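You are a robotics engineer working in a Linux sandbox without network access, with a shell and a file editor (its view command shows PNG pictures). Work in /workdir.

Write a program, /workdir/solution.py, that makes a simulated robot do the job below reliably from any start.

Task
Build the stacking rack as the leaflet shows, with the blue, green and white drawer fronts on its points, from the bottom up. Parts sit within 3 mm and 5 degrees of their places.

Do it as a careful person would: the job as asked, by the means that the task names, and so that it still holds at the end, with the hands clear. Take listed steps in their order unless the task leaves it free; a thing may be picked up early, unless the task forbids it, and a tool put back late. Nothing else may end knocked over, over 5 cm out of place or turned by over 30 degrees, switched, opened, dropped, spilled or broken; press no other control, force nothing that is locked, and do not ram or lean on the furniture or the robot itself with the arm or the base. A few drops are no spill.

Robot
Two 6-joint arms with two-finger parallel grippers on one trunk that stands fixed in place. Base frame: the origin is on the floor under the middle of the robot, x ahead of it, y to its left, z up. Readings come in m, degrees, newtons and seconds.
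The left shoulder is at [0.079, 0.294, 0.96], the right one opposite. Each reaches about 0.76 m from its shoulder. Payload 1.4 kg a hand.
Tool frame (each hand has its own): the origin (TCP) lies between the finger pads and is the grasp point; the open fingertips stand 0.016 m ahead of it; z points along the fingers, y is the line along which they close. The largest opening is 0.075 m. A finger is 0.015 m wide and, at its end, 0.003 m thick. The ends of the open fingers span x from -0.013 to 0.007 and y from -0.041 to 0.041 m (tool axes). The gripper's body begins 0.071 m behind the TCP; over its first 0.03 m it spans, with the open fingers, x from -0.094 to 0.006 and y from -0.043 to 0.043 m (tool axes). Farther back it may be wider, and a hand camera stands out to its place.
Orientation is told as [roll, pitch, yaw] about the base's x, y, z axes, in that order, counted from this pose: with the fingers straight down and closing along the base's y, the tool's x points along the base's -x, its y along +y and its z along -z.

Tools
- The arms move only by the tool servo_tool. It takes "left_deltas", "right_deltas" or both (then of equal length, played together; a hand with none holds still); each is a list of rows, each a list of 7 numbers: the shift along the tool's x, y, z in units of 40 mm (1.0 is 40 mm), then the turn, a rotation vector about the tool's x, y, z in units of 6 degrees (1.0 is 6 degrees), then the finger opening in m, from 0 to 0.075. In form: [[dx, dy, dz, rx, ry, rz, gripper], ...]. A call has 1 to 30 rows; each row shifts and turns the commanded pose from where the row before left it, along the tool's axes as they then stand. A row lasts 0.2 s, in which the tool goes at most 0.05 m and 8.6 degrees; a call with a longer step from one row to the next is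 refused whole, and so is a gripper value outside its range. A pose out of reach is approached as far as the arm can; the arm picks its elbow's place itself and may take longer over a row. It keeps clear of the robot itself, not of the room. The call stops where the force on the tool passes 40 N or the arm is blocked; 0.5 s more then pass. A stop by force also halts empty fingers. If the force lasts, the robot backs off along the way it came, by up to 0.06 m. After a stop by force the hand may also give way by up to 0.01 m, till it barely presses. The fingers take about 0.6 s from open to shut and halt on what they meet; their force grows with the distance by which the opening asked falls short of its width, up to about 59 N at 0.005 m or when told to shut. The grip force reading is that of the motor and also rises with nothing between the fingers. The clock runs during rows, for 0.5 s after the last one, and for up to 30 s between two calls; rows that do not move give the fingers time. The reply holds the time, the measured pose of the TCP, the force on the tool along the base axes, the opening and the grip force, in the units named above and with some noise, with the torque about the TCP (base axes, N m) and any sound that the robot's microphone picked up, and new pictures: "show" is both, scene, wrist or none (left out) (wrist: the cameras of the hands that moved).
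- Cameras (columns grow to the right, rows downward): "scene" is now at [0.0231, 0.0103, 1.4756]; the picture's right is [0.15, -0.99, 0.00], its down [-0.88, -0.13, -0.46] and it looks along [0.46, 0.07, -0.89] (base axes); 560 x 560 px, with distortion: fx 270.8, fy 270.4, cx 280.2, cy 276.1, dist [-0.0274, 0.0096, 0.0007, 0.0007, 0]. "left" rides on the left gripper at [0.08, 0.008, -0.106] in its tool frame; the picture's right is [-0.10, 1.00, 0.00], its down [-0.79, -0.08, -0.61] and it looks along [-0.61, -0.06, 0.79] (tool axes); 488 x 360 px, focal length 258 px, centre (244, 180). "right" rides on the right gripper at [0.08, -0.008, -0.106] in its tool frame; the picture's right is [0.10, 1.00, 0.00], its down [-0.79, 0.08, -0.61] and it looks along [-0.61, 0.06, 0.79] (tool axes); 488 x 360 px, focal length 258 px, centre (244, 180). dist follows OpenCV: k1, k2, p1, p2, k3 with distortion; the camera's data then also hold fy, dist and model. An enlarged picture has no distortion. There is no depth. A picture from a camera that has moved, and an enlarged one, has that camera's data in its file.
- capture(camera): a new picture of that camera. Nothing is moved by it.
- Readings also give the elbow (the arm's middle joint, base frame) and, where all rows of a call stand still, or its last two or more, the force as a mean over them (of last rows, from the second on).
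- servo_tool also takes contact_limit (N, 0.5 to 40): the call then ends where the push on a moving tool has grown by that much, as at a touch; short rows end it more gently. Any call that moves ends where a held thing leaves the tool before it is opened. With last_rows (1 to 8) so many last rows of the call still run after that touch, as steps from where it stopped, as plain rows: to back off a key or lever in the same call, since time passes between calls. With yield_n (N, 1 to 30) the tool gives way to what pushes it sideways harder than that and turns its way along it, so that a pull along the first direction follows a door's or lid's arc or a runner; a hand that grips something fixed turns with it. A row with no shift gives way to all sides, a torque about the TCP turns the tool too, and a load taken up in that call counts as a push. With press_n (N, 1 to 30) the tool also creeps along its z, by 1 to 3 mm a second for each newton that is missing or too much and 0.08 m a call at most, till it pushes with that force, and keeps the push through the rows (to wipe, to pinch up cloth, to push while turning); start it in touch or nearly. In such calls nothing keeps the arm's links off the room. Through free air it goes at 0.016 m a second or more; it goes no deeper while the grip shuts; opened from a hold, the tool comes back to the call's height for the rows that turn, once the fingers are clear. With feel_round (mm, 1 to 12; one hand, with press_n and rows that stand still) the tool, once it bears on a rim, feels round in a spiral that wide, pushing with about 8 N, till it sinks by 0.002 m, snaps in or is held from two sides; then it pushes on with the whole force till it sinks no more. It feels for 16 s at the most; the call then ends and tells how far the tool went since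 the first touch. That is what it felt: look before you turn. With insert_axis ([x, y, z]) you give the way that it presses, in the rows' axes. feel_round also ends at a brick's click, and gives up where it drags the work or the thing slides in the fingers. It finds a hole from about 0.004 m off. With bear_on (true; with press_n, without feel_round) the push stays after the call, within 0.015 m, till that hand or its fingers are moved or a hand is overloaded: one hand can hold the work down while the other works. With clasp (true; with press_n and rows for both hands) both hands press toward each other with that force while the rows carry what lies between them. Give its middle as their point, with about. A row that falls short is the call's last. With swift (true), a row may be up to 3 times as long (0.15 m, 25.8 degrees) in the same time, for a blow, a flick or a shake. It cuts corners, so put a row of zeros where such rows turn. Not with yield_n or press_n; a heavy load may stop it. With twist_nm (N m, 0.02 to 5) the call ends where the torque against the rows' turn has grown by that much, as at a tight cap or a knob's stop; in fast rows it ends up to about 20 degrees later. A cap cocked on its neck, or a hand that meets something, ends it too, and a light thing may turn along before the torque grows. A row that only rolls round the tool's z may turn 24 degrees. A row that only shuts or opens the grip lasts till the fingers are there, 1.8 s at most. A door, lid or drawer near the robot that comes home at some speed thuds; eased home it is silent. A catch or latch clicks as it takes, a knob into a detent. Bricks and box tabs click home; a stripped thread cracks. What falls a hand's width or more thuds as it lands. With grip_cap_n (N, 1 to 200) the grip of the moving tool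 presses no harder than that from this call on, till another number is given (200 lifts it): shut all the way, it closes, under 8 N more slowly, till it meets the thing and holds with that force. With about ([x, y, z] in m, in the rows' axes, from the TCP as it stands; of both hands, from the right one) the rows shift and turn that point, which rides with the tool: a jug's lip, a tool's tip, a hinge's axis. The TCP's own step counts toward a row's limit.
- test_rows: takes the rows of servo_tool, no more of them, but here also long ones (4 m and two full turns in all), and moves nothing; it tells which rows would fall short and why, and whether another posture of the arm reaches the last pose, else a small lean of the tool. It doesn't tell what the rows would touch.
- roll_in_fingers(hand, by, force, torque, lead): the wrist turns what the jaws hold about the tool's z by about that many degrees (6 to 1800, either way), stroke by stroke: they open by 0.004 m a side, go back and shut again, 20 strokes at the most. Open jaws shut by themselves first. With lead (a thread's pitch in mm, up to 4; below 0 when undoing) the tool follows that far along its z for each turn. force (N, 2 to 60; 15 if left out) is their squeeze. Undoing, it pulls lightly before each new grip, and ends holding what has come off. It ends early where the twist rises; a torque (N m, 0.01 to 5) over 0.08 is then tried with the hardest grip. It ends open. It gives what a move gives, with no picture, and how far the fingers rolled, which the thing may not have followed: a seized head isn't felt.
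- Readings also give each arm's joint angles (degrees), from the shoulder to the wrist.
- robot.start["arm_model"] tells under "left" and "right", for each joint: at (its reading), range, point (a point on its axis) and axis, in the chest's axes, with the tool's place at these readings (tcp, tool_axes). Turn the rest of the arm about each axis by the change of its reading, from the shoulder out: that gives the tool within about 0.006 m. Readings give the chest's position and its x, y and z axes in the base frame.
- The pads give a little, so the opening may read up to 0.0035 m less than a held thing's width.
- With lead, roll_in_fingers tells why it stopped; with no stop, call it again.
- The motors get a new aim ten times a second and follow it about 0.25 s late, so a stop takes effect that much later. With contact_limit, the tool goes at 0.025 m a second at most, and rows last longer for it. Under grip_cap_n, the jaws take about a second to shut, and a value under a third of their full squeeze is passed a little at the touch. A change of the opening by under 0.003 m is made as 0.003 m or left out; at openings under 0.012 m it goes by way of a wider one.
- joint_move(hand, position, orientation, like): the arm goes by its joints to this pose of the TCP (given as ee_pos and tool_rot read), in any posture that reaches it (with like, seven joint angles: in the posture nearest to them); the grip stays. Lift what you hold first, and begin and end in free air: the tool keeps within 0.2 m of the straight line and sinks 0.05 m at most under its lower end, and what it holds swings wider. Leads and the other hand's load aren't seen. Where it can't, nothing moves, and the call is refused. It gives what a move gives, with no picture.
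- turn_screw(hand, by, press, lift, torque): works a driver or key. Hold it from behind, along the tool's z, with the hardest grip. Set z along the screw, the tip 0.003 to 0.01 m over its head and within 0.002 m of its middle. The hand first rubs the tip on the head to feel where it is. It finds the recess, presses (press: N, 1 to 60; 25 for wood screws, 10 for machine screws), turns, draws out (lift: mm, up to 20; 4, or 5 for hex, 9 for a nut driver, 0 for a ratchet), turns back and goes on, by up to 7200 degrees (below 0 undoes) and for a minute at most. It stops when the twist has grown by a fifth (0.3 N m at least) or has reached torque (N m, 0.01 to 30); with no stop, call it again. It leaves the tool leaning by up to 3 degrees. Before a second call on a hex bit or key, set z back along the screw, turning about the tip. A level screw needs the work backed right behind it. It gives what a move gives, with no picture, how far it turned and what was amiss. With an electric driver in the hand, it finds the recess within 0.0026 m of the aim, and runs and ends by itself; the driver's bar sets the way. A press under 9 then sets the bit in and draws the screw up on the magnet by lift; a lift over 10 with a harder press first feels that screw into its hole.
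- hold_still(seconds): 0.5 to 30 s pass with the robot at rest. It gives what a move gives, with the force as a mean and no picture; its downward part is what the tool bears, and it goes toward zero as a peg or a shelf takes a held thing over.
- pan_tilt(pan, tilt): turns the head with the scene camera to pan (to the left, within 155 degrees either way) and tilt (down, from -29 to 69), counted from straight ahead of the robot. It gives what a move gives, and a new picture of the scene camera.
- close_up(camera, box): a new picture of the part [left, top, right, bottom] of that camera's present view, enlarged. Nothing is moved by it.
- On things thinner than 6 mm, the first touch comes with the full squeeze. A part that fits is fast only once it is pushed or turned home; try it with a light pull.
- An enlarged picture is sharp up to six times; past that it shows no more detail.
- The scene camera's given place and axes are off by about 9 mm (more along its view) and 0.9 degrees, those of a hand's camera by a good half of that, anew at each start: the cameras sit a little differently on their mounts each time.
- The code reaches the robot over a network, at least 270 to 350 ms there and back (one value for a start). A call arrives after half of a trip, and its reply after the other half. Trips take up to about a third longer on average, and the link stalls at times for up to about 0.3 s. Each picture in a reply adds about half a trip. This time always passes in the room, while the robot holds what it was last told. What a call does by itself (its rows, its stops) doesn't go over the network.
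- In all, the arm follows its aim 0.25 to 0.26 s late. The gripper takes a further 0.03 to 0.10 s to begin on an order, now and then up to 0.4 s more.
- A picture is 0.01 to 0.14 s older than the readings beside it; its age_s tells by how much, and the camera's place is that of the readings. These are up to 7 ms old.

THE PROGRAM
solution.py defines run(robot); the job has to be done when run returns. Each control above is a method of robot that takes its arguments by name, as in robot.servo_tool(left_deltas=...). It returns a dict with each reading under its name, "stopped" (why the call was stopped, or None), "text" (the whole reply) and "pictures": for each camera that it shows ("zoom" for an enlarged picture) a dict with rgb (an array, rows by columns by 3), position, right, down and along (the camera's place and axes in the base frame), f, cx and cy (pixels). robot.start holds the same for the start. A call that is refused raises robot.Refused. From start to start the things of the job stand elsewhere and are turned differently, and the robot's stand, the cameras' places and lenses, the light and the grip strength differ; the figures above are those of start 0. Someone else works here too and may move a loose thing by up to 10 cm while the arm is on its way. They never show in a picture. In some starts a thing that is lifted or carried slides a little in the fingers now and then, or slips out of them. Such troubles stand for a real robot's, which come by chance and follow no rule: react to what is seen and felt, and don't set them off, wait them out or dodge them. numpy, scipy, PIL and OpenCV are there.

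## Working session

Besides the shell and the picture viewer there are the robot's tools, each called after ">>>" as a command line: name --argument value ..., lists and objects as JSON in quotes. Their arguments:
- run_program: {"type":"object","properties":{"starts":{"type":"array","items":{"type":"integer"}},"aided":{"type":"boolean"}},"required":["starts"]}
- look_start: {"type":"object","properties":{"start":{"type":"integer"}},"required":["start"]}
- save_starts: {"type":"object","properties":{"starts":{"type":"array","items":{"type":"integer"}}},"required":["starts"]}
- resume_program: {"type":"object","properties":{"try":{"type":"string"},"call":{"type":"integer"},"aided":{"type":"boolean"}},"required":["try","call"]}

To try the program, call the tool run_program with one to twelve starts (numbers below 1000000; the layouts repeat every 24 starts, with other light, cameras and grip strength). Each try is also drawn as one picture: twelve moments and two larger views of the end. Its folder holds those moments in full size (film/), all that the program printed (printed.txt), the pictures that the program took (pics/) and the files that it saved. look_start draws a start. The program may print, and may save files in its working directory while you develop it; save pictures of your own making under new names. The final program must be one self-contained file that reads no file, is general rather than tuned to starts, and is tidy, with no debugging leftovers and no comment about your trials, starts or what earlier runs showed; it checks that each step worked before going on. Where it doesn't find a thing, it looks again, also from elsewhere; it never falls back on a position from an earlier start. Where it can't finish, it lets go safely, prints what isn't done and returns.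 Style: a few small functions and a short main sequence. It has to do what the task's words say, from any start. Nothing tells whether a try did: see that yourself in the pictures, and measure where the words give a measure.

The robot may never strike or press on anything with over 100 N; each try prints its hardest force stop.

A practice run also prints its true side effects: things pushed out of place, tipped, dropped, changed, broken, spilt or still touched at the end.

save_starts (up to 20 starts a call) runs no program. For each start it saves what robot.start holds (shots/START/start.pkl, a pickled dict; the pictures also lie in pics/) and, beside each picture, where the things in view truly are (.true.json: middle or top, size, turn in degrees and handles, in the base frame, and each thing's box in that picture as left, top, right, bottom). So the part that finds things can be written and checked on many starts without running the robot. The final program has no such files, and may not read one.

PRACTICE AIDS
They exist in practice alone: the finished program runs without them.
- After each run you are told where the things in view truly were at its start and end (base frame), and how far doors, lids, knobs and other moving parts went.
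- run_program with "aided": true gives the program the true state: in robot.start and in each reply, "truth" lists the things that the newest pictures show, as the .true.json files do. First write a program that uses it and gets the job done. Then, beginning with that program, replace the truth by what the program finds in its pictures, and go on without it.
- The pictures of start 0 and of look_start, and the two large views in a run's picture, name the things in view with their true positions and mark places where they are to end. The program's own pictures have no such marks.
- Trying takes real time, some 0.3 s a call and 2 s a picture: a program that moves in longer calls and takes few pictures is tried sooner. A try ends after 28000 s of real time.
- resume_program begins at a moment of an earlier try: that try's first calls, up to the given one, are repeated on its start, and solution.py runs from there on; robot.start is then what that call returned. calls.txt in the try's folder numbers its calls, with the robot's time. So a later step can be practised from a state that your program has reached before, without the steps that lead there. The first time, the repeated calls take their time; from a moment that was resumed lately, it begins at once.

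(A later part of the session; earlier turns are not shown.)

```bash
cd /workdir; cat src/f_survey.py src/g_arm.py
```

```text
# ---------------------------------------------------------------- finding things from above

WOOD, STEEL = (0.55, -0.07, 0.05), (0.55, -0.47, -0.01)
UNPLACED = spread(20, 20, 0.1, 0.05, 0.05, 5)
# Tint against the table (light, red over blue, green); length, width and height of that face; poses.
LOOKS = {
    'blue front': [((-0.05, -0.89, -0.03), (240, 90, 18), [np.eye(4)])],
    'green front': [((0.52, -0.38, 0.10), (240, 90, 18), [np.eye(4)])],
    'white front': [((0.90, -0.42, 0.01), (240, 90, 18), [np.eye(4)])],
    'base': [(WOOD, (230, 176, 20), [np.eye(4)])],
    'tie': [((0.28, 0.40, -0.16), (200, 25, 12), [np.eye(4), *TIPPED['tie']])],
    'rail': [(WOOD, (158, 26, 12), [np.eye(4), *TIPPED['rail']])],
    'post': [(STEEL, (20, 20, 62), [np.eye(4)]), (STEEL, (62, 18, 14), TIPPED['post'])],
}


def top_view(view, height):
    """The picture laid on a level plane, as tints against the table; NaN outside the picture."""
    local = apply(invert(view.camera.pose()), np.dstack([GRID, np.full(GRID.shape[:2], height)]).reshape(-1, 3))
    pixels = view.project(local).reshape(GRID.shape).astype(np.float32)
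    light = np.log(cv2.remap(cv2.GaussianBlur(view.rgb, (0, 0), 0.8), pixels, None, cv2.INTER_LINEAR) + np.float32(1))
    tints = light @ np.array([[1 / 3, 1, -0.5], [1 / 3, 0, 1], [1 / 3, -1, -0.5]], np.float32)
    tints[~view.shows(pixels)] = np.nan
    middle = tints[(np.abs(GRID - [0.55, 0.15]) < [0.25, 0.55]).all(-1)]
    return tints - np.nanmedian(middle[middle[:, 1] >= np.nanpercentile(middle[:, 1], 25)], 0)


def likeness(tints, tint):
    """How near the tints are to a part's; steel varies much in brightness."""
    tolerance = np.float32([0.36 if tint is STEEL else 0.22, 0.16, 0.06])
    return np.nan_to_num(np.exp(-norm((tints - np.float32(tint)) / tolerance) ** 4 / 4))


def patches(likely, length, width):
    """Places and headings at which a patch of that size stands out, the clearest first."""
    half = np.array([length, width]) * MM / 2 / CELL
    steps = np.arange(-int(norm(half + 3)), int(norm(half + 3)) + 1)
    offsets = np.stack(np.meshgrid(steps, steps, indexing='ij'), -1)
    best, headings = np.zeros_like(likely), np.zeros_like(likely)
    for heading in np.arange(0, 180, 4 if length > width else 180) * DEG:
        beyond = np.abs(offsets @ turn(2, heading)[:2, :2]) - half
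        beyond = beyond.max(-1) if length > width else norm(offsets) - half[0]
        inside, rim = beyond < 0, (beyond > 0.8) & (beyond < 3)
        score = cv2.filter2D(likely, -1, (inside / inside.sum() - rim / rim.sum()).astype(np.float32))
        headings[score > best] = heading
        best = np.maximum(best, score)
    while best.max() > 0.3:
        cell = np.unravel_index(best.argmax(), best.shape)
        place = shift(*GRID[cell]) @ turn(2, headings[cell])
        yield place
        best[(np.abs((GRID - GRID[cell]) @ place[:2, :2]) < np.maximum(half * CELL * 0.8, 0.012)).all(-1)] = 0


def sightings(world, view, name, balls=NO_BALLS, level=0.0):
    """Poses at which unknown parts of that name lie at that level: found by colour, confirmed by their edges."""
    shape, floor = SHAPES[name.split()[-1]], world.table.pose() @ shift(z=level)
    for tint, (length, width, height), rests in LOOKS[name]:
        likely = likeness(top_view(view, floor[2, 3] + height * MM), tint) * (world.inland > 0) * (world.leeway > 0.03)
        for place in itertools.islice(patches(likely, length, width), 24):
            solids, place = world.solids(), floor @ place
            foot, face = apply(place, np.outer([4, height], Z) * MM)
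            if solids.distance(foot, 0.1) > 0 and not solids.hide(view.camera.pose()[:3, 3], face[None])[0]:
                fits = [try_pose(world, view, shape, place, rest, balls) for rest in rests]
                share, pose = max(fits, key=lambda fit: fit[0] + 0.15 * fit[1][2, 2].clip(0))
                if share > 0.65:
                    yield pose


def try_pose(world, view, shape, place, rest, balls):
    """How well the shape fits at about that place, and where exactly."""
    pose = place @ rest
    outline = view.outline(shape, pose, Solids([(shape, pose), *map(Part.placed, world.known())]), balls)
    if len(outline[0]) < 30:
        return 0.0, pose
    from_place, from_table = adjoint(invert(rest)), adjoint(invert(pose) @ world.table.pose())
    cov = from_place @ spread(4, 4, 0.1, 0.05, 0.05, 3) @ from_place.T
    share, step = view.fit(pose, *outline, cov + from_table @ world.relation(view, world.table)[1] @ from_table.T, cov)[:2]
    step = adjoint(rest) @ step
    return share, place @ shift(*step[:2]) @ turn(2, step[5]) @ rest


def adopt(world, view, part, pose, balls):
    """Takes the part to be lying on the table at that pose."""
    part.attach(world.table, pose, UNPLACED, upright(pose))
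    part.found, part.step, part.misses, part.laid = True, None, 0, False
    world.align(view, part, view.outline(*part.placed(), world.solids(), balls), near=True)


def detect(world, view, names, balls=NO_BALLS):
    """Seeks the missing parts of those names on the table."""
    for name in names:
        missing = sorted((part for part in world.missing() if part.name == name), key=lambda part: bool(part.step))
        for part, pose in zip(missing, sightings(world, view, name, balls)):
            adopt(world, view, part, pose, balls)


def lies_otherwise(world, view, part, share, balls):
    """Whether a close view shows a rail or tie to lie on another of its faces; if so, that is adopted."""
    if share > 0.8 or part.kind not in ('rail', 'tie') or part.parent is not world.table:
        return False
    middle = part.pose() @ shift(z=6 * MM)
    place = world.table.pose() @ shift(*middle[:2, 3]) @ turn(2, bearing(middle[:, 0]))
    part.found = False
    fits = [try_pose(world, view, part.shape, place, rest, balls) for rest in (np.eye(4), *TIPPED[part.kind])]
    part.found = True
    best, pose = max(fits, key=lambda fit: fit[0])
    if best < max(0.7, share + 0.12) or pose[:, 2] @ middle[:, 2] > 0.9:
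        return False
    adopt(world, view, part, pose, balls)
    return True


def detect_rack(world, view):
    """Seeks a rack that is no longer in its place, by its topmost plate."""
    base, plate = world.base, world.plate()
    rack = [base, *(part for part in world.known() if part.parent is base)]
    lift = invert(base.pose()) @ plate.pose()
    for part in rack:
        part.found = False
    for pose in itertools.islice(sightings(world, view, plate.name, level=lift[2, 3]), 1):
        pose = pose @ turn(2, np.pi * (pose[:, 0] @ plate.pose()[:, 0] < 0)) @ shift(z=-lift[2, 3])
        base.attach(world.table, pose, UNPLACED / 100, pose)
    for part in rack:
        part.found = True


def first_line(mask):
    """The straight line on which most rows of the mask begin."""
    rows = np.flatnonzero(mask.any(1))[::3]
    return np.poly1d(siegelslopes(mask[rows].argmax(1), rows)[:2])


def map_table(world, view):
    """Maps how far each spot is from the table's edges and from tall things that are not parts."""
    top = world.table.pose()[2, 3]
    light, red, green = np.moveaxis(np.nan_to_num(top_view(view, top), nan=9), -1, 0)
    bare = (np.abs(light + 0.1) < 0.45) & (np.abs(red) < 0.2) & (np.abs(green) < 0.08)
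    points = np.dstack([GRID, np.full(GRID.shape[:2], top + MM)]).reshape(-1, 3)
    covered = world.solids().hide(view.camera.pose()[:3, 3], points).reshape(bare.shape)
    usual = bare | (cv2.dilate(covered.astype(np.uint8), np.ones((7, 7))) > 0)
    wide = cv2.morphologyEx(cv2.medianBlur(usual.astype(np.uint8), 5), cv2.MORPH_OPEN, np.ones((25, 25)))
    labels = cv2.connectedComponents(wide)[1]
    wide = labels == np.bincount(labels[covered], minlength=1).argmax()
    rows = slice(cells(np.array([0.7, 0]))[0])
    row, column = np.indices(wide.shape)
    table = ((row > first_line(wide.T)(column)) & (column > first_line(wide[rows])(row))
             & (column[:, ::-1] > first_line(wide[rows, ::-1])(row))).astype(np.uint8)
    strange = cv2.morphologyEx(cv2.medianBlur(table & ~usual, 5), cv2.MORPH_OPEN, np.ones((13, 13)))
    world.inland = cv2.distanceTransform(table, cv2.DIST_L2, 5) * CELL
    world.leeway = cv2.distanceTransform(1 - strange, cv2.DIST_L2, 5).clip(0, 100) * CELL


def mosaic(robot, camera, columns, rows, width, height):
    """One sharp picture, pieced together from enlarged pictures of the boxes at those columns and rows."""
    tiles = [robot.close_up(camera=camera, box=[u, v, u + width, v + height])['pictures']['zoom']
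             for v in rows for u in columns]
    f, middle = tiles[1]['f'], np.array([900.0, 600.0])
    rgb = np.zeros((1200, 1800, 3), np.uint8)
    for tile in tiles:
        scale = f / tile['f']
        warp = np.c_[scale * np.eye(2), middle - 0.5 - scale * (np.array([tile['cx'], tile['cy']]) - 0.5)]
        cv2.warpAffine(tile['rgb'], warp, rgb.shape[1::-1], rgb, cv2.INTER_LINEAR, cv2.BORDER_TRANSPARENT)
    left, top, width, height = cv2.boundingRect(rgb.max(2))
    return dict(tiles[1], rgb=rgb[top:top + height, left:left + width], cx=middle[0] - left, cy=middle[1] - top)


def camera_pose(picture):
    pose = shift(*picture['position'])
    pose[:3, :3] = Rotation.from_matrix(np.stack([picture[key] for key in ('right', 'down', 'along')], 1)).as_matrix()
    return pose


# ---------------------------------------------------------------- the arms

STIFFNESS = np.array([80, 80, 80, 10, 10, 10.0])            # N m a radian
SHAKE = np.outer([0.8, -0.62, 0.46, -0.32, 0.2, -0.1, 0], [1, 0, 0, 0, 1, 1]) * DEG  # frees joints from friction
LEANS = np.arange(-40, 20) * DEG
STRAIGHT = 15 * DEG                                         # with a straighter elbow the arm is unsteady
CRUISE = 0.11                                               # over the table; clears a standing post
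WEIGHTS = {'front': 2.6, 'post': 0.6, 'rail': 0.25, 'tie': 0.3, 'base': 0.0}  # N


def ball_row(a, b, radius):
    """Balls that fill the space between two centres (mm)."""
    count = 1 + int(np.ceil(norm(np.subtract(b, a)) / (1.4 * radius)))
    return np.c_[np.linspace(a, b, count), np.full(count, radius)] * MM


FINGER = np.concatenate([ball_row((6.5 - r, r, z), (back + r, r, z), r) for z, back, r in (
    (14.3, -6.5, 1.7), (10.5, -10, 2.2), (5.5, -14, 2.9), (-1, -19, 3.7), (-9, -26, 4.9), (-19, -36, 6.5),
    (-32, -52, 9.5), (-50, -92, 14))])
HAND = np.concatenate([*(ball_row((-6, y, -77), (-85, y, -77), 14) for y in (-33, -11, 11, 33)),
                       ball_row((-44, 0, -110), (-44, 0, -175), 30), ball_row((-85, -15, -97), (-85, 15, -97), 15),
                       ball_row((-5, 0, -122), (65, 0, -122), 9), ball_row((86, -8, -122), (86, 8, -122), 15)])
LINKS = {2: ball_row((0, 0, 0), (0, 0, 252), 38),
         3: np.r_[ball_row((-45, 0, 74), (-80, 0, 74), 32), ball_row((-45, 0, 30), (-45, 0, 30), 35)]}


def place_balls(poses, balls):
    centres = apply(poses, balls[:, :3])
    return np.concatenate([centres, np.broadcast_to(balls[:, 3:], centres.shape[:-1] + (1,))], -1)


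def hand_balls(opening):
    finger = FINGER + [0, opening / 2, 0, 0]
    return np.r_[finger, finger * [1, -1, 1, 1], HAND]


class Arm:
    """One arm: where its tool truly is, and how to bring it somewhere.

    Joint angles are those of the readings; poses are true ones.
    """

    def __init__(self, robot, world, side):
        self.robot, self.world, self.side, self.held = robot, world, side, None
        belief, start = world.belief, robot.start
        self.linkage = Linkage(start['arm_model'][side], np.array(start['chest position']))
        self.root = Frame(belief, None, np.eye(4), spread(2, 2, 2, 0.1, 0.1, 0.1))
        self.offset, self.drift = Angles(belief, np.eye(6) * (2.5 * DEG) ** 2), Angles(belief, DRIFT)
        self.aim = self.reading(start)
        self.q, self.width = self.linkage.inverse(self.aim), start[side + '_grip_width']
        self.opening, self.lag = self.width, np.zeros(6)
        mount = invert(self.aim) @ camera_pose(start['pictures'][side])
        self.camera = Frame(belief, self, mount, spread(4, 4, 5, 0.7, 0.7, 0.7))
        self.home = np.array([90 if side == 'left' else -90, 0, 80, 80, 0, 0]) * DEG

    def reading(self, reply):
        pose = shift(*reply[self.side + '_ee_pos'])
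        pose[:3, :3] = Rotation.from_euler('xyz', reply[self.side + '_tool_rot'], degrees=True).as_matrix()
        return pose @ turn(1, np.pi)

    def true(self, q):
        return q + self.offset.value + self.drift.value

    def pose(self, q=None):
        return self.root.pose() @ self.linkage.forward(self.true(self.q if q is None else q))

    def level_axes(self):
        """Ahead, aside and up for the hand, as columns."""
        aside = unit(self.pose()[:3, 1] * (X + Y))
        return np.c_[np.cross(aside, Z), aside, Z]

    def jacobian(self):
        out = self.root.jacobian()
        out[:, self.offset.slot] = out[:, self.drift.slot] = adjoint(self.root.pose()) @ self.linkage.screws(self.true(self.q))
        return out

    def joints(self, poses):
        return self.linkage.inverse(invert(self.root.pose()) @ poses) - self.true(0)

    def room(self, q):
        """The angle that is left to the nearest joint limit, or to a nearly straight elbow."""
        straight = np.minimum(q, self.true(q))[..., 2] - self.linkage.bend - STRAIGHT
        return np.minimum(np.minimum(q - self.linkage.low, self.linkage.high - q).min(-1), straight)

    def allowed(self, q):
        """The nearest joint angles that may be asked for."""
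        lack = np.maximum(self.linkage.bend + STRAIGHT - DEG - q[..., 2:3], 0)
        return np.clip(q + lack * [0, -0.5, 1, -0.5, 0, 0], self.linkage.low + 1.5 * DEG, self.linkage.high - 1.5 * DEG)

    def nearest(self, poses):
        """Joint angles for poses in free air; to reach them, the tool leans about its TCP as little as will do."""
        x, y, z = np.moveaxis(poses[..., None, :3, 3], -1, 0)
        pivots = shift(x, y, z) @ turn(2, np.arctan2(y - self.linkage.hub[1], x - self.linkage.hub[0]))
        q = self.joints(pivots @ turn(1, LEANS) @ invert(pivots) @ poses[..., None, :, :])
        best = (np.abs(LEANS) + 8 * np.maximum(4 * DEG - self.room(q), 0)).argmin(-1)
        return self.allowed(np.take_along_axis(q, best[..., None, None], -2)[..., 0, :])

    def balls(self, q, opening, load=NO_BALLS):
        """The space that the arm takes up, with a load that is given in the tool's axes."""
        frames = [self.root.pose() @ frame for frame in self.linkage.frames(self.true(q))]
        return np.concatenate([place_balls(frames[-1], np.r_[hand_balls(opening), load]),
                               *(place_balls(frames[link], balls) for link, balls in LINKS.items())], -2)

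    def space(self, q, opening):
        """The arm's balls, each with a margin that grows with its distance from the fingers."""
        balls = self.balls(q, opening)
        far = norm(balls[..., :3] - self.pose(q)[..., None, :3, 3])
        balls[..., 3] += np.clip(0.06 * far - 2 * MM, 0, 0.012)
        return balls

    def droop(self, q):
        """How far the held part's weight bends each joint."""
        if not self.held:
            return np.zeros(6)
        force, centre = WEIGHTS[self.held.kind] * Z, (self.pose(q) @ self.held.local)[:3, 3]
        return self.linkage.screws(self.true(q)).T @ np.r_[force, np.cross(centre, force)] / STIFFNESS

    def lead(self, q):
        """Where to aim so that the tool, with its lag and load, comes to rest at those joint angles."""
        pose = self.linkage.forward(self.allowed(q) + self.droop(q))
        pose = upright(pose) @ from_step(self.lag) @ invert(upright(pose)) @ pose
        return self.linkage.forward(self.allowed(self.linkage.inverse(pose)))

    def learn(self, goal, share, most):
        """Adds a share of the tool's miss to the lag, up to the most in shift and in turn."""
        miss = np.r_[(goal - self.pose())[:3, 3], to_step(goal @ invert(self.pose()))[3:]]
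        self.lag = np.clip(self.lag + share * miss, -np.repeat(most, 3), np.repeat(most, 3))

    def drive(self, path, opening=None, rest=1, show=False):
        """Follows joint angles row by row. Gives the reply."""
        if any(self.room(q) < -30 * DEG for q in path):
            raise Trouble(f'the way leads out of the {self.side} arm\'s reach')
        self.opening = np.clip(self.opening if opening is None else opening, 0, 0.075)
        rows = []
        for aim in map(self.lead, path):
            while norm(to_step(invert(self.aim) @ aim)) > 1e-6:
                step = to_step(invert(self.aim) @ aim)
                step /= np.ceil(max(norm(step[:3]) / 0.048, norm(step[3:]) / (8.3 * DEG)))
                rows.append([*(step[:3] / 0.04), *(step[3:] / (6 * DEG)), self.opening])
                self.aim = self.aim @ from_step(step)
        rows += [[0, 0, 0, 0, 0, 0, self.opening]] * max(rest, not rows)
        for first in range(0, len(rows), 30):
            deltas = {self.side + '_deltas': np.array(rows[first:first + 30], float).tolist()}
            reply = self.robot.servo_tool(**deltas, show='wrist' if show and first + 30 >= len(rows) else 'none')
            self.sense(reply)
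            if reply['stopped'] or 'out of reach' in reply['text']:
                self.regain(reply)
                raise Trouble(f"the {self.side} arm fell short: {reply['stopped'] or 'out of reach'}")
        self.world.brush(place_balls(self.pose(), hand_balls(self.width)))
        return reply

    def sense(self, reply):
        q = self.linkage.inverse(self.reading(reply))
        keep = np.exp(-np.abs(q - self.q).max() / (30 * DEG) - 0.01)
        self.drift.value *= keep
        self.world.belief.loosen(self.drift, (1 - keep ** 2) * DRIFT, keep)
        self.q, self.width = q, reply[self.side + '_grip_width']

    def regain(self, reply):
        """After a stop the robot's aim is unknown, so it is set to where the tool stands."""
        self.aim = self.reading(reply)
        with contextlib.suppress(self.robot.Refused):
            self.sense(self.robot.joint_move(hand=self.side, position=reply[self.side + '_ee_pos'],
                                             orientation=reply[self.side + '_tool_rot'],
                                             like=reply[self.side + '_joint angles']))

    def sweep(self, a, b, step=0.035):
        """Joint angles that lead evenly from one posture to another."""
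        poses = self.linkage.forward(np.linspace(a, b, 6))
        steps = np.array([to_step(invert(one) @ other) for one, other in zip(poses, poses[1:])])
        count = int(np.ceil(5 * max(norm(steps[:, :3]).max(), 0.3 * norm(steps[:, 3:]).max(), 1e-6) / step))
        return np.linspace(a, b, count + 1)[1:]

    def route(self, goal, opening):
        """A path to the goal's joint angles that keeps clear of everything."""
        solids, load = self.world.solids(self.held), NO_BALLS
        if self.held:
            load = apply(self.held.local, self.held.shape.edges[::3, :3])
            load = np.c_[load, np.full(len(load), MM)]
        ends = self.pose(np.array([self.q, goal]))[:, :3, 3]

        @functools.cache
        def tightest(a, b):
            path = self.sweep(a, b, 0.015)
            away = norm(self.pose(path)[:, None, :3, 3] - ends).min(1)
            gaps = self.world.clearance(self.balls(path, opening, load), solids).min(1)
            return gaps[gaps < 0.35 * away - 2 * MM].min(initial=np.inf)

        def stations(q):
            out = turn(2, q[0])[:3, 0]
            moves = np.array([up * Z - back * out for up in (0, 0.03, 0.06, 0.1, 0.15, 0.21) for back in (0, 0.06, 0.14)])
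            found = np.r_[[q], self.nearest(shift(*moves[1:].T) @ self.pose(q))]
            balls = self.balls(found, opening, load)
            low = np.maximum(self.world.table.pose()[2, 3] + CRUISE - (balls[..., 2] - balls[..., 3]).min(1), 0)
            brink = np.maximum(0.08 - self.world.inland[cells(self.pose(found)[:, :3, 3])], 0) * bool(self.held)
            return zip(norm(moves) + 5 * low * (norm(ends[0, :2] - ends[1, :2]) > 0.06) + 2 * brink, found)

        pairs = sorted(itertools.product(stations(self.q), stations(goal)), key=lambda pair: pair[0][0] + pair[1][0])
        for gap, ((_, a), (_, b)) in itertools.product((0.022, 0.01, 0.003, -0.003), pairs):
            if all(tightest(tuple(one), tuple(other)) > gap for one, other in ((self.q, a), (b, goal), (a, b))):
                return np.concatenate([self.sweep(self.q, a), self.sweep(a, b), self.sweep(b, goal)])
        raise Trouble(f'the {self.side} arm has no clear path')

    def travel(self, goal, opening=None):
        self.drive(self.route(goal, max(self.width, opening or 0)), opening)

    def hover(self, goal, learning):
        """Comes down on the goal from just above it, and learns by how much the tool lags."""
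        down = self.allowed(self.joints(shift(z=np.linspace(8 * MM, 0, len(SHAKE))) @ goal))
        reply = self.drive(np.r_[self.sweep(self.q, down[0], 0.025), down + SHAKE], show=True)
        self.learn(goal, learning, (15 * MM, 3 * DEG))
        return reply

    def plumb(self, goal, start, end, step, show=False):
        """Moves upright between two heights over the goal, and at the end no longer bears what it holds."""
        heights = np.linspace(start, end, 2 + int(abs(end - start) / step))[1:]
        path = self.joints(shift(z=heights) @ goal)
        return self.drive(np.r_[path, path[-1] - np.outer([0.5, 1], self.droop(path[-1]))], show=show)

    def rise(self, height):
        """Goes straight up, slowly at first, as far as the joints allow."""
        heights = np.r_[3, 6, 10, 15, 21, 28, np.arange(40, 200, 15)] * MM
        self.drive(self.nearest(shift(z=heights[heights <= height + MM]) @ self.pose()))

    def grip(self, opening):
        self.drive([], opening, rest=3)

    def picture(self):
        """A reply with a picture that is taken once the arm is at rest."""
        return self.drive([], show=True)

    def fingers(self):
        """The balls of the hand that can be in its camera's view."""
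        return place_balls(self.pose(), hand_balls(self.width)[:2 * len(FINGER) + 24])

    def view(self, reply):
        return View(reply['pictures'][self.side], self.camera)

    def look(self, reply, doubts=(), limit=0.5):
        """Brings the world up to date with the hand camera's picture in the reply."""
        return self.world.observe(self.view(reply), self.fingers(), doubts, limit)
```

```bash
cd /workdir; cat src/h_plan.py src/i_hands.py
```

```text
# ---------------------------------------------------------------- grips

GAPE = 14 * MM      # how much wider than a part the fingers open
TIGHT = 2.5         # the cost of a grip that may well fail
ASIDE = 4.0         # the cost of having to put a part aside; an easy grip costs about 0.3


class Grips:
    """Ways to hold a kind of part, as tool poses in its axes.

    A grip may come in askew, from its entry pose; the jaws then swing the part square.
    A blind grip will not do for seating the part, since the camera would not see the pins.
    """

    def __init__(self, kind, symmetry, rows):
        self.shape, self.turns = SHAPES[kind], turn(2, np.arange(symmetry) * 2 * np.pi / symmetry)
        own = Solids([(self.shape, np.eye(4))])
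        rows = [row for row in rows if (own.distance(apply(row[0], HAND[:, :3]), 0.05) > HAND[:, 3] + 5 * MM).all()]
        self.poses, self.swings, self.widths, self.spans, self.costs, self.blind = map(np.array, zip(*rows))
        self.entries = self.swings[:, -1] @ self.poses


def grip_row(x, y, floor, heading, pitch, width, cost=0.0, by_tip=False, skew=0, back=0, blind=False):
    """A grip at (x, y) with the fingertips at the floor's height, or drawn back from there along the fingers.

    With by_tip the fingertips are at (x, y), and not the TCP.
    """
    tool = turn(1, np.pi - pitch * DEG)
    tips = apply(tool, np.array([[6.5, 0, 16], [-5, 0, 16], [0, 0, 16]]))
    lead = by_tip * tips[0 if pitch > 15 else 2, 0]
    pose = shift(x * MM, y * MM, (floor - tips[:, 2].min()) * MM) @ turn(2, heading * DEG) @ shift(-lead * MM) @ tool
    swing = shift(x * MM) @ turn(2, np.linspace(0, skew, 4) * DEG) @ shift(-x * MM)
    span = width / np.cos(skew * DEG) + 30 * abs(np.tan(skew * DEG))
    cost += 0.6 * ((pitch - 15) / 40) ** 2 + abs(skew) / 30
    return pose @ shift(z=-back * MM), swing, width * MM, span * MM, cost, blind


PITCHES = (-40, -25, -10, 0, 10, 18, 26, 34, 42, 48, 54)
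GRIPS = {
    'base': Grips('base', 2, [grip_row(x, y, 24, heading, pitch, 10) for x, y in PINS[:2]
                              for heading in range(0, 360, 20) for pitch in (0, 15, 30, 42, 50)]),
    'rail': Grips('rail', 2, [*(grip_row(x, 0, 3, 0, pitch, 26, (x / 50) ** 2, True)
                                for x in (-68, -45, -20, 0, 20, 45) for pitch in PITCHES),
                              *(grip_row(x, 0, 3, 0, pitch, 26, (x / 50) ** 2, True, skew)
                                for x in (-58, -30, 0) for pitch in PITCHES[5:-1] for skew in (-35, -20, 20, 35))]),
    'tie': Grips('tie', 2, [grip_row(x, 0, 6.5, 0, pitch, 25, ((x + 32) / 25) ** 2 + (pitch / 45) ** 2, True,
                                     blind=x > -20 or pitch < 10)
                            for x in (-70, -45, -32, -12, 12) for pitch in PITCHES]),
    'post': Grips('post', 24, [*(grip_row(0, 0, 35, 0, pitch, 22) for pitch in PITCHES),
                               *(grip_row(0, 0, 35, 0, pitch, 22, 1.5, back=11) for pitch in (-42, -36, 54, 60)),
                               *(grip_row(0, 0, 30, 0, pitch, 22, 3, back=9, blind=True) for pitch in (75, 90, 105))]),
    'front': Grips('front', 2, [grip_row(0, 0, 22, heading, pitch, 22, abs(np.cos(heading * DEG)) ** 0.5 * (pitch / 32) ** 2)
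                                for heading in range(0, 180, 15) for pitch in PITCHES[2:]]),
}
RAKES = Grips('tie', 2, [grip_row(-72, 0, 3, 0, pitch, 25, 0, True) for pitch in PITCHES[5:]])
PRESSES = Grips('tie', 2, [grip_row(x, 0, 12, heading, pitch, 0, abs(x) / 30, True)
                           for x in (0, -20) for heading in range(0, 180, 30) for pitch in PITCHES[3:-1]])
PUSHES = Grips('tie', 1, [grip_row(0, 0, 17, heading, pitch, 0, 0, True)
                          for heading in range(0, 360, 30) for pitch in PITCHES[3:-1]])


class Scene:
    """What has to be kept clear of: fixed things, and parts that can be put aside at a cost."""

    def __init__(self, world, fixed, movable=()):
        self.world, self.placed, self.fixed = world, fixed, Solids(fixed)
        self.movable = {part: Solids([part.placed()]) for part in movable}

    def gaps(self, balls):
        return {part: solids.distance(balls[..., :3], 0.07) - balls[..., 3] for part, solids in self.movable.items()}

    def blockers(self, balls):
        return [part for part, gaps in self.gaps(balls).items() if gaps.min() <= 0]

    def arm_cost(self, balls):
        """A cost for each set of balls that grows as things come near; infinite if a fixed thing is in the way."""
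        def nearness(gaps):
            cost = 12 * (balls[..., 3] * np.clip(1 - gaps / (16 * MM), 0, 1) ** 3).sum(-1)
            return np.where(gaps.min(-1) > 0, np.minimum(cost, ASIDE - 1), np.inf)

        return (nearness(self.world.clearance(balls, self.fixed))
                + sum(np.minimum(nearness(gaps), ASIDE) for gaps in self.gaps(balls).values()))

    def ground_cost(self, balls):
        """The same for a part that slides over the table."""
        edge = np.minimum(self.world.inland[cells(balls)], self.world.leeway[cells(balls)])
        free = (np.minimum(edge, self.fixed.distance(balls[..., :3], 0.07)) > balls[..., 3]).all(-1)
        return np.where(free, 0, np.inf) + sum(ASIDE * (gaps.min(-1) <= 0) for gaps in self.gaps(balls).values())


def ground(shape, poses, margin):
    """Balls that cover the ground under a run of poses."""
    balls = place_balls(poses, shape.ground + [0, 0, 0, margin])
    return balls.reshape(balls.shape[:-3] + (-1, 4))


def posture_cost(arm, tools, rise):
    """Joint angles for the tool poses, and a cost that grows near the limits, there or the rise higher."""
    q = arm.joints(tools)
    room = np.minimum(arm.room(q), arm.room(arm.joints(shift(z=rise) @ tools)) + 2 * DEG)
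    return q, np.where(room > 4 * DEG, 2 * np.exp(-np.abs(room) / (6 * DEG)), np.inf)


def grip_costs(arms, grips, pose, scene=None, taking=False, useful=None, rise=0.02, gape=GAPE):
    """How awkward each arm, turn of the part and grip is at the pose; infinite where it can't be."""
    poses = pose[..., None, :, :] @ grips.turns
    costs = np.full(pose.shape[:-2] + (len(arms), len(grips.turns), len(grips.poses)), np.inf)
    for i, arm in enumerate(arms):
        chosen = np.flatnonzero(np.isfinite(grips.costs if useful is None else useful[i]))
        tools = poses[..., None, :, :] @ (grips.entries if taking else grips.poses)[chosen]
        q, cost = posture_cost(arm, tools, rise)
        openings = (grips.spans if taking else grips.widths)[chosen] + gape
        for opening in np.unique(openings) if scene else ():
            these = np.isfinite(cost) & (openings == opening)
            if these.any():
                cost[these] += scene.arm_cost(arm.space(q[these], opening))
        costs[..., i, :, :][..., chosen] = cost + taking * grips.costs[chosen]
    askew = grips.spans > grips.widths
    if scene and taking and askew.any():
        costs[..., askew] += scene.ground_cost(ground(grips.shape, poses[:, None, None] @ grips.swings[askew, 1:], 5 * MM))
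    return costs


def cheapest(costs):
    return np.unravel_index(np.argmin(costs), costs.shape)


# ---------------------------------------------------------------- the leaflet

class Descent:
    """How a part is lowered onto a seat (mm).

    It is lined up above the seat to within a tolerance, let go at the drop's height after a push beyond it,
    and has arrived if it is lower than a limit and nearer than the slack.
    """

    def __init__(self, above, tolerance, push, limit, slack=9.0, drop=0, sight=30, gape=GAPE, pinned=False):
        self.above, self.tolerance, self.push, self.limit = above * MM, tolerance * MM, push * MM, limit * MM
        self.slack, self.drop, self.gape, self.pinned = slack * MM, drop * MM, gape, pinned
        self.rise, self.sight = self.above - self.drop + 8 * MM, self.above + sight * MM


DESCENTS = {'rail': Descent(34, 1.4, 2.5, 22, pinned=True), 'post': Descent(22, 1.4, 2.5, 10, pinned=True),
            'tie': Descent(22, 1.2, 2, 11.7, slack=6, drop=13, sight=10, gape=-5 * MM, pinned=True), 'front': Descent(7, 1.3, 2, 4, slack=2),
            'table': Descent(18, 4, 4, 8, slack=14), 'hook': Descent(12, 2, 2.5, 4.5)}


class Step:
    """One part's seat in the base's axes, and the part that is in it."""

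    def __init__(self, name, x, y, z, heading=0):
        self.name, self.kind = name, name.split()[-1]
        self.seat, self.descent = shift(x * MM, y * MM, z * MM) @ turn(2, heading * DEG), DESCENTS[self.kind]
        self.part, self.tries, self.presses = None, 0, 0

    def done(self):
        return bool(self.part and self.part.step is self)

    def offset(self):
        return norm((invert(self.seat) @ self.part.local)[:3, 3])

    def sits(self):
        """Whether its part is measured to be in the seat; the demand is eased with each try."""
        leeway = 2 + self.tries if self.descent.pinned else min(1.5 + 0.3 * self.tries, 2.7)
        return self.done() and self.offset() < leeway * MM


def leaflet():
    """The steps in the leaflet's order, in groups whose own order is free.

    A front is also in the group after it, since the fingers may shift it then.
    """
    groups = []
    for name, z in zip(FRONTS, (20, 94, 168)):
        front = Step(name, 0, 0, z + 22)
        groups += [[Step('rail', x, 0, z, 90) for x in (-85, 85)], [front],
                   [front, *(Step('post', x, y, z + 12) for x, y in PINS)]]
    groups[-1][1:] = [Step('tie', 0, y, 180) for y in (-64, 64)]
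    return groups


# ---------------------------------------------------------------- plans

class Hold:
    """One arm and one grip: the cheapest in a table of costs by arm, turn of the part and grip."""

    def __init__(self, arms, grips, costs):
        self.side, twist, self.row = cheapest(costs)
        self.arm, self.grips, self.cost = arms[self.side], grips, costs.min()
        self.turn, self.width, self.span = grips.turns[twist], grips.widths[self.row], grips.spans[self.row]
        self.pose, self.entry = self.turn @ grips.poses[self.row], self.turn @ grips.entries[self.row]

    def only(self, costs):
        """The table with nothing left in it but this arm and grip."""
        kept = np.full_like(costs, np.inf)
        kept[self.side, :, self.row] = costs[self.side, :, self.row]
        return kept

    def space(self, poses, gape=GAPE):
        """What the arm takes up when it holds the part at the poses."""
        return self.arm.space(self.arm.joints(poses @ self.pose), self.width + gape).reshape(-1, 4)

    def entry_space(self, pose):
        """What the arm and the swinging part take up as the part is gripped."""
        swing = ground(self.grips.shape, pose @ self.turn @ self.grips.swings[self.row, 1:], 5 * MM)
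        return np.r_[self.arm.space(self.arm.joints(pose @ self.entry), self.span + GAPE),
                     swing if self.span > self.width else NO_BALLS]


# A way to rake a rail. With a use, the tie first has to be laid so that it can be taken for that.
Pull = collections.namedtuple('Pull', 'cost rail point heading way tie hold space use', defaults=[None] * 8)


def free_spots(world, shape, rest, solids, avoid, random):
    """Poses on the table that are clear of the solids and of the balls to avoid, and the gap around each."""
    x, y, heading = random.uniform((0.2, -0.7, 0), (0.7, 0.95, 2 * np.pi), (int(3000 * len(shape.ground) ** 0.7), 3)).T
    spots = world.table.pose() @ shift(x, y) @ turn(2, heading) @ rest
    balls = place_balls(spots, shape.ground)
    edge = np.minimum(world.inland[cells(balls)], world.leeway[cells(balls)]) - 10 * MM
    gaps = (np.minimum(edge, solids.distance(balls[..., :3], 0.07)) - balls[..., 3]).min(1)
    top = world.table.pose()[2, 3] + shape.edges[:, 2].max()
    for ball in avoid[avoid[:, 2] - avoid[:, 3] < top + 10 * MM]:
        near = np.flatnonzero((gaps > 0) & (norm(spots[:, :2, 3] - ball[:2]) < 0.2))
        across = np.maximum(norm(balls[near, :, :2] - ball[:2]) - balls[near, :, 3], 0).min(1)
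        gaps[near] = np.minimum(gaps[near], np.hypot(across, max(ball[2] - top, 0)) - ball[3] + 4 * MM)
    kept = np.flatnonzero(gaps > 12 * MM)[:500]
    return spots[kept], gaps[kept]


def trail(pose, point, ways, slowness):
    """Poses through which a part swings into line as it is pulled along each way by one of its points."""
    ways = ways[..., None, :] * np.linspace(0, 1, 9)[:, None]
    first = bearing(-pose[:3, :2] @ point) - bearing(-ways[..., -1:, :])
    lag = np.tan(first / 2)
    angles = 2 * (np.arctan(lag * np.exp(-norm(ways) / slowness)) - np.arctan(lag))
    return shift(ways[..., 0], ways[..., 1]) @ pose @ shift(*point) @ turn(2, angles) @ shift(*-point)


def toppling(part):
    """Poses for fingertips that push a rail or tie off its side and onto its bottom."""
    pose = part.pose()
    middle = pose @ shift(z=6 * MM)
    place = upright(middle) @ turn(2, bearing(-pose[:, 2])) @ shift(z=-13 * MM)
    return place @ shift(np.linspace(-28, 35, 10) * MM)


def hook_pose(rail, point, heading):
    """A tie's pose, sloping down along the heading, with its far hole on the rail's point."""
    return upright(rail @ shift(*point, 16 * MM)) @ turn(2, heading) @ turn(1, 10 * DEG) @ shift(-85 * MM)


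# ---------------------------------------------------------------- taking and putting

NUDGED = spread(6, 6, 0.2, 0.1, 0.1, 4)
SLID = spread(6, 1.5, 6, 2, 7, 3)
RESTING = spread(1.5, 1.5, 0.1, 0.05, 0.05, 1.5)
UNSURE = spread(1, 1, 3, 1.5, 1.5, 0.7)
RAISED = spread(0.5, 0.5, 6, 2, 2, 0.3)
PINNED = spread(0.35, 0.35, 0.2, 0.15, 0.15, 0.2)
DRAGGED = spread(12, 12, 0.1, 0.05, 0.05, 8)

# Ahead, aside and up: where to aim try by try, and the strokes that rub a tie over its pins.
FEELERS = np.array([[0, 0, 0], [0, 0, 0], [2.5, 0, 0], [0, 2, 0], [0, -2, 0], [-2.5, 0, 0]]) * MM
RUBS = np.array([[0, 0, 0], [4.5, 0, -1.5], [-5, 0, -3], [2, 0, -3]]) * MM


def approach(arm, tool, height, opening=None):
    """Travels to a place well above the tool pose, and takes a picture there."""
    arm.travel(arm.nearest(shift(z=height) @ tool), opening)
    return arm.picture()


def withdraw(arm, height):
    """Goes straight up, and takes a picture there."""
    arm.rise(height)
    return arm.picture()


def check_place(arm, reply, part, doubt=NUDGED):
    """Looks at a part that is not held, and at everything else in sight."""
    share = arm.look(reply, {part: part.doubt(doubt)}).get(part, 0)
    if lies_otherwise(arm.world, arm.view(reply), part, share, arm.fingers()):
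        raise Trouble(f'the {part.name} lies on another face')
    if share < 0.5:
        part.misses += 2
        raise Trouble(f'the {part.name} is not where it was expected')


def check_hold(arm, reply, target=None):
    """Looks at the held part, which may have slid, and at what it is to go onto. The table takes it unseen."""
    part, world = arm.held, arm.world
    world.belief.loosen(part, part.carry(spread(0.4, 0.1, 0.4, 0.1, 0.3, 0.15), arm.pose()))
    shares = arm.look(reply, {part: part.carry(SLID, arm.pose())})
    if arm.width < 3 * MM or (shares.get(part, 1) < 0.45 and target is not world.table):
        raise Trouble(f'the {part.name} has slipped')
    below = [share for other, share in shares.items() if target in (other, other.parent)]
    if isinstance(target, Part) and below and np.mean(below) < 0.5:
        target.misses += 2
        raise Trouble(f'the {target.name} is not where it was expected')
    if target is world.base and shares.get(world.plate(), 1) < 0.45:
        raise Trouble(f'the {world.plate().name} has been shifted')


def reach_for(arm, part, entry, opening, tolerance=1.8 * MM):
    """Brings the fingers down to the entry pose on the part."""
    def miss():
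        return (arm.pose() - part.pose() @ entry)[:3, 3]

    check_place(arm, approach(arm, part.pose() @ entry, 0.07, opening), part)
    for learning in (1.0, 0.6, 0.5, 0.5):
        check_place(arm, arm.hover(shift(z=0.022) @ part.pose() @ entry, learning), part)
        if norm(miss()[:2]) < tolerance and abs(miss()[2] - 0.022) < 3 * MM:
            break
    if norm(miss()[:2]) > GAPE / 2:
        raise Trouble(f'the fingers cannot be brought to the {part.name}')
    arm.plumb(part.pose() @ entry, 0.022, 0, 6 * MM)
    if miss()[2] > 1.5 * MM:
        arm.plumb(part.pose() @ entry, 0, -min(miss()[2], 5 * MM), 0.01)


def clasp(hold, part):
    """Shuts the fingers on the part. Gives its pose in the tool's axes."""
    arm = hold.arm
    reach_for(arm, part, hold.entry, hold.span + GAPE)
    sits = invert(arm.pose()) @ part.pose() @ hold.entry @ invert(hold.pose)
    sits[1, 3] = invert(hold.pose)[1, 3]
    arm.grip(0.0)
    if not hold.width - 5 * MM < arm.width < hold.width + 3 * MM:
        arm.grip(hold.span + GAPE)
        raise Trouble(f'the fingers missed the {part.name}')
    return sits


def take(hold, part):
    """Grips the part, lifts it, and checks how it sits in the fingers."""
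    arm, sits = hold.arm, clasp(hold, part)
    part.attach(arm, arm.pose() @ sits, spread(2, 0.7, 2, 1, 1.5, 1.5), arm.pose())
    arm.held = part
    check_hold(arm, withdraw(arm, 0.04))


def misfit(part, seat):
    """How far the part's ends are from the seat: sideways, and in height."""
    misses = part.ends(part.pose()) - part.ends(seat)
    return norm(misses[:, :2]).max(), misses[:, 2].max()


def best_turn(arm, seat, descent):
    """Of the held part's equal poses at the seat, the one that suits the arm best."""
    part, world = arm.held, arm.world
    turns = GRIPS[part.kind].turns
    tools = shift(z=descent.drop) @ seat @ turns @ invert(part.local)
    q = arm.joints(tools)
    room = np.minimum(arm.room(q), arm.room(arm.joints(shift(z=descent.above - descent.drop) @ tools)) + 2 * DEG)
    costs = np.where(room > -2 * DEG, np.exp(-np.maximum(room, -2 * DEG) / (4 * DEG)) * 2, np.inf)
    gaps = world.clearance(arm.balls(q, arm.width + descent.gape), Solids(other.planned() for other in world.known(part)))
    costs += np.where(gaps.min(1) > -2.5 * MM, np.exp(-np.maximum(gaps, 0) / (6 * MM)).mean(1) * 30, np.inf)
    if not np.isfinite(costs.min()):
        raise Trouble(f'the {part.name} cannot be brought to its place as it is held')
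    return turns[costs.argmin()]


def line_up(arm, frame, seat, descent):
    """Holds the part right above the seat, by sight."""
    for learning in (1.0, 0.6, 0.5, 0.4, 0.4, 0.4):
        goal = frame.pose() @ seat @ invert(arm.held.local)
        check_hold(arm, arm.hover(shift(z=descent.above) @ goal, learning), frame)
        aside, height = misfit(arm.held, frame.pose() @ seat)
        if aside < descent.tolerance and abs(height - descent.above) < 3 * MM:
            return
    if aside > descent.tolerance + 4 * MM:
        raise Trouble(f'the {arm.held.name} cannot be lined up')


def sink(arm, frame, aim, seat, descent):
    """Goes down to the aim, and tells whether the part has arrived.

    A tie that comes to rest on top of its pins is rubbed over them till they slip into its holes.
    """
    def arrived():
        aside, height = misfit(arm.held, frame.pose() @ seat)
        return aside < descent.slack and height < descent.limit

    goal, end = frame.pose() @ aim @ invert(arm.held.local), descent.drop - descent.push
    check_hold(arm, arm.plumb(goal, descent.above, end, 3 * MM, show=True), frame)
    strokes = RUBS @ arm.level_axes().T + end * Z
    for a, b in zip(strokes, strokes[1:]):
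        if descent.drop and not arrived():
            check_hold(arm, arm.drive(arm.joints(shift(*np.linspace(a, b, 6)[1:].T) @ goal), show=True), frame)
    return arrived()


def put(arm, frame, seat, descent):
    """Lowers the held part onto a seat that is given in the frame's axes. Gives the seat as it was met.

    Before each try a rail or tie is held off to the outside, where the camera can see the pins.
    """
    part = arm.held
    seat = seat @ best_turn(arm, frame.pose() @ seat, descent)
    outside = shift(*0.025 * unit(seat[:3, 3] * (X + Y)) * (descent.pinned and part.kind != 'post'))
    for feeler in FEELERS * descent.pinned:
        check_hold(arm, approach(arm, frame.pose() @ outside @ seat @ invert(part.local), descent.sight), frame)
        aim = shift(*arm.level_axes() @ feeler @ frame.pose()[:3, :3]) @ seat
        line_up(arm, frame, aim, descent)
        if sink(arm, frame, aim, seat, descent):
            return seat
        check_hold(arm, withdraw(arm, descent.above - misfit(part, frame.pose() @ seat)[1] + 0.01), frame)
        arm.world.belief.loosen(frame, spread(1, 1, 0, 0, 0, 0.5) * isinstance(frame, Part))
    raise Trouble(f'the {part.name} does not go home')


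def release(arm, frame, seat, descent):
    """Opens the fingers, draws them up, and looks for the part at the seat."""
    part = arm.held
    cov, doubt = (RAISED, 4 * UNSURE) if descent.pinned else (RESTING, 4 * RESTING)
    arm.grip(arm.width + max(descent.gape + 2 * MM, 3.5 * MM))
    arm.held = None
    part.attach(frame, frame.pose() @ seat, cov, upright(frame.pose() @ seat))
    check_place(arm, withdraw(arm, 0.055), part, doubt)


def set_down(arm, spot):
    """Puts the held part on the table."""
    table, descent = arm.world.table, DESCENTS['table']
    arm.held.laid = True
    release(arm, table, put(arm, table, invert(table.pose()) @ spot, descent), descent)


def let_go(arm):
    """Lowers the held part onto whatever is under it, and opens the fingers."""
    part = arm.held
    points = apply(shift(z=-np.arange(0, 0.4, 4 * MM)) @ part.pose(), part.shape.edges[:, :3])
    gaps = np.minimum(points[..., 2] - arm.world.table.pose()[2, 3], arm.world.solids(part).distance(points, 0.07))
    depths = np.arange((gaps.min(1) < 0).argmax() + 1) * 4 * MM
    with contextlib.suppress(Trouble):
        arm.drive(arm.nearest(shift(z=-depths) @ arm.pose()))
    arm.grip(arm.width + GAPE)
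    arm.held, part.found = None, False
    arm.rise(0.055)


def press(hold, part, seat):
    """Pushes a part that hangs on its pins down to the seat, with shut fingers."""
    arm = hold.arm
    reach_for(arm, part, hold.entry, 0.0)
    arm.plumb(part.pose() @ hold.entry, 0, -misfit(part, seat)[1] - 12 * MM, 4 * MM)
    part.attach(part.parent, seat, RAISED, seat)
    arm.rise(0.01)
    check_place(arm, withdraw(arm, 0.055), part, 4 * UNSURE)


def topple(hold, part):
    """Pushes over a rail or tie that lies on its side, with shut fingers."""
    arm = hold.arm
    reach_for(arm, part, invert(part.pose()) @ toppling(part)[0] @ hold.pose, 0.0)
    part.found = False
    arm.drive(arm.joints(toppling(part) @ hold.pose))
    arm.rise(0.07)


def drag(hold, part, poses):
    """Slides the part over the table. The joints give under the load, so the aim leads by as much."""
    arm, table = hold.arm, hold.arm.world.table
    tools = poses @ invert(poses[0]) @ part.pose()
    sits = clasp(hold, part)
    way = arm.joints(tools @ invert(sits))
    count = 1 + int(norm((poses[-1] - poses[0])[:3, 3]) / 0.05)
    path = np.concatenate([way[:1], *(np.linspace(a, b, count + 1)[1:] for a, b in zip(way, way[1:])), way[[-1, -1]]])
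    try:
        for a, b in zip(path, path[1:]):
            arm.drive(np.linspace(a, b, 3)[1:])
            arm.lag *= 0.93
            arm.learn(arm.pose(b), 0.7, (0.06, 8 * DEG))
    finally:
        arm.lag = np.zeros(6)
        arm.drive([arm.q])
        pose = arm.pose() @ sits
        pose = table.pose() @ shift(*pose[:2, 3]) @ turn(2, bearing(pose[:, 0]))
        part.attach(table, pose, DRAGGED, pose)
        arm.grip(hold.span + 2 * GAPE)
    arm.rise(0.1)
    part.misses = 2


def pull(arm, rail, point, heading, way):
    """Hooks the held tie over one of the rail's points, and pulls the rail along the way."""
    table = arm.world.table
    hook = put(arm, rail, invert(rail.pose()) @ hook_pose(rail.pose(), point, heading), DESCENTS['hook'])
    tool = shift(z=-2.5 * MM) @ rail.pose() @ hook @ invert(arm.held.local)
    end = trail(rail.pose(), point, way, 0.16)[-1]
    arm.drive(arm.joints(shift(*np.outer(way, np.linspace(0, 1, 2 + int(norm(way) / (6 * MM))))) @ tool))
    rail.attach(table, end, spread(4, 4, 0.1, 0.05, 0.05, 15), upright(end @ shift(*point)))
    rail.misses = 2
    arm.rise(0.055)
```

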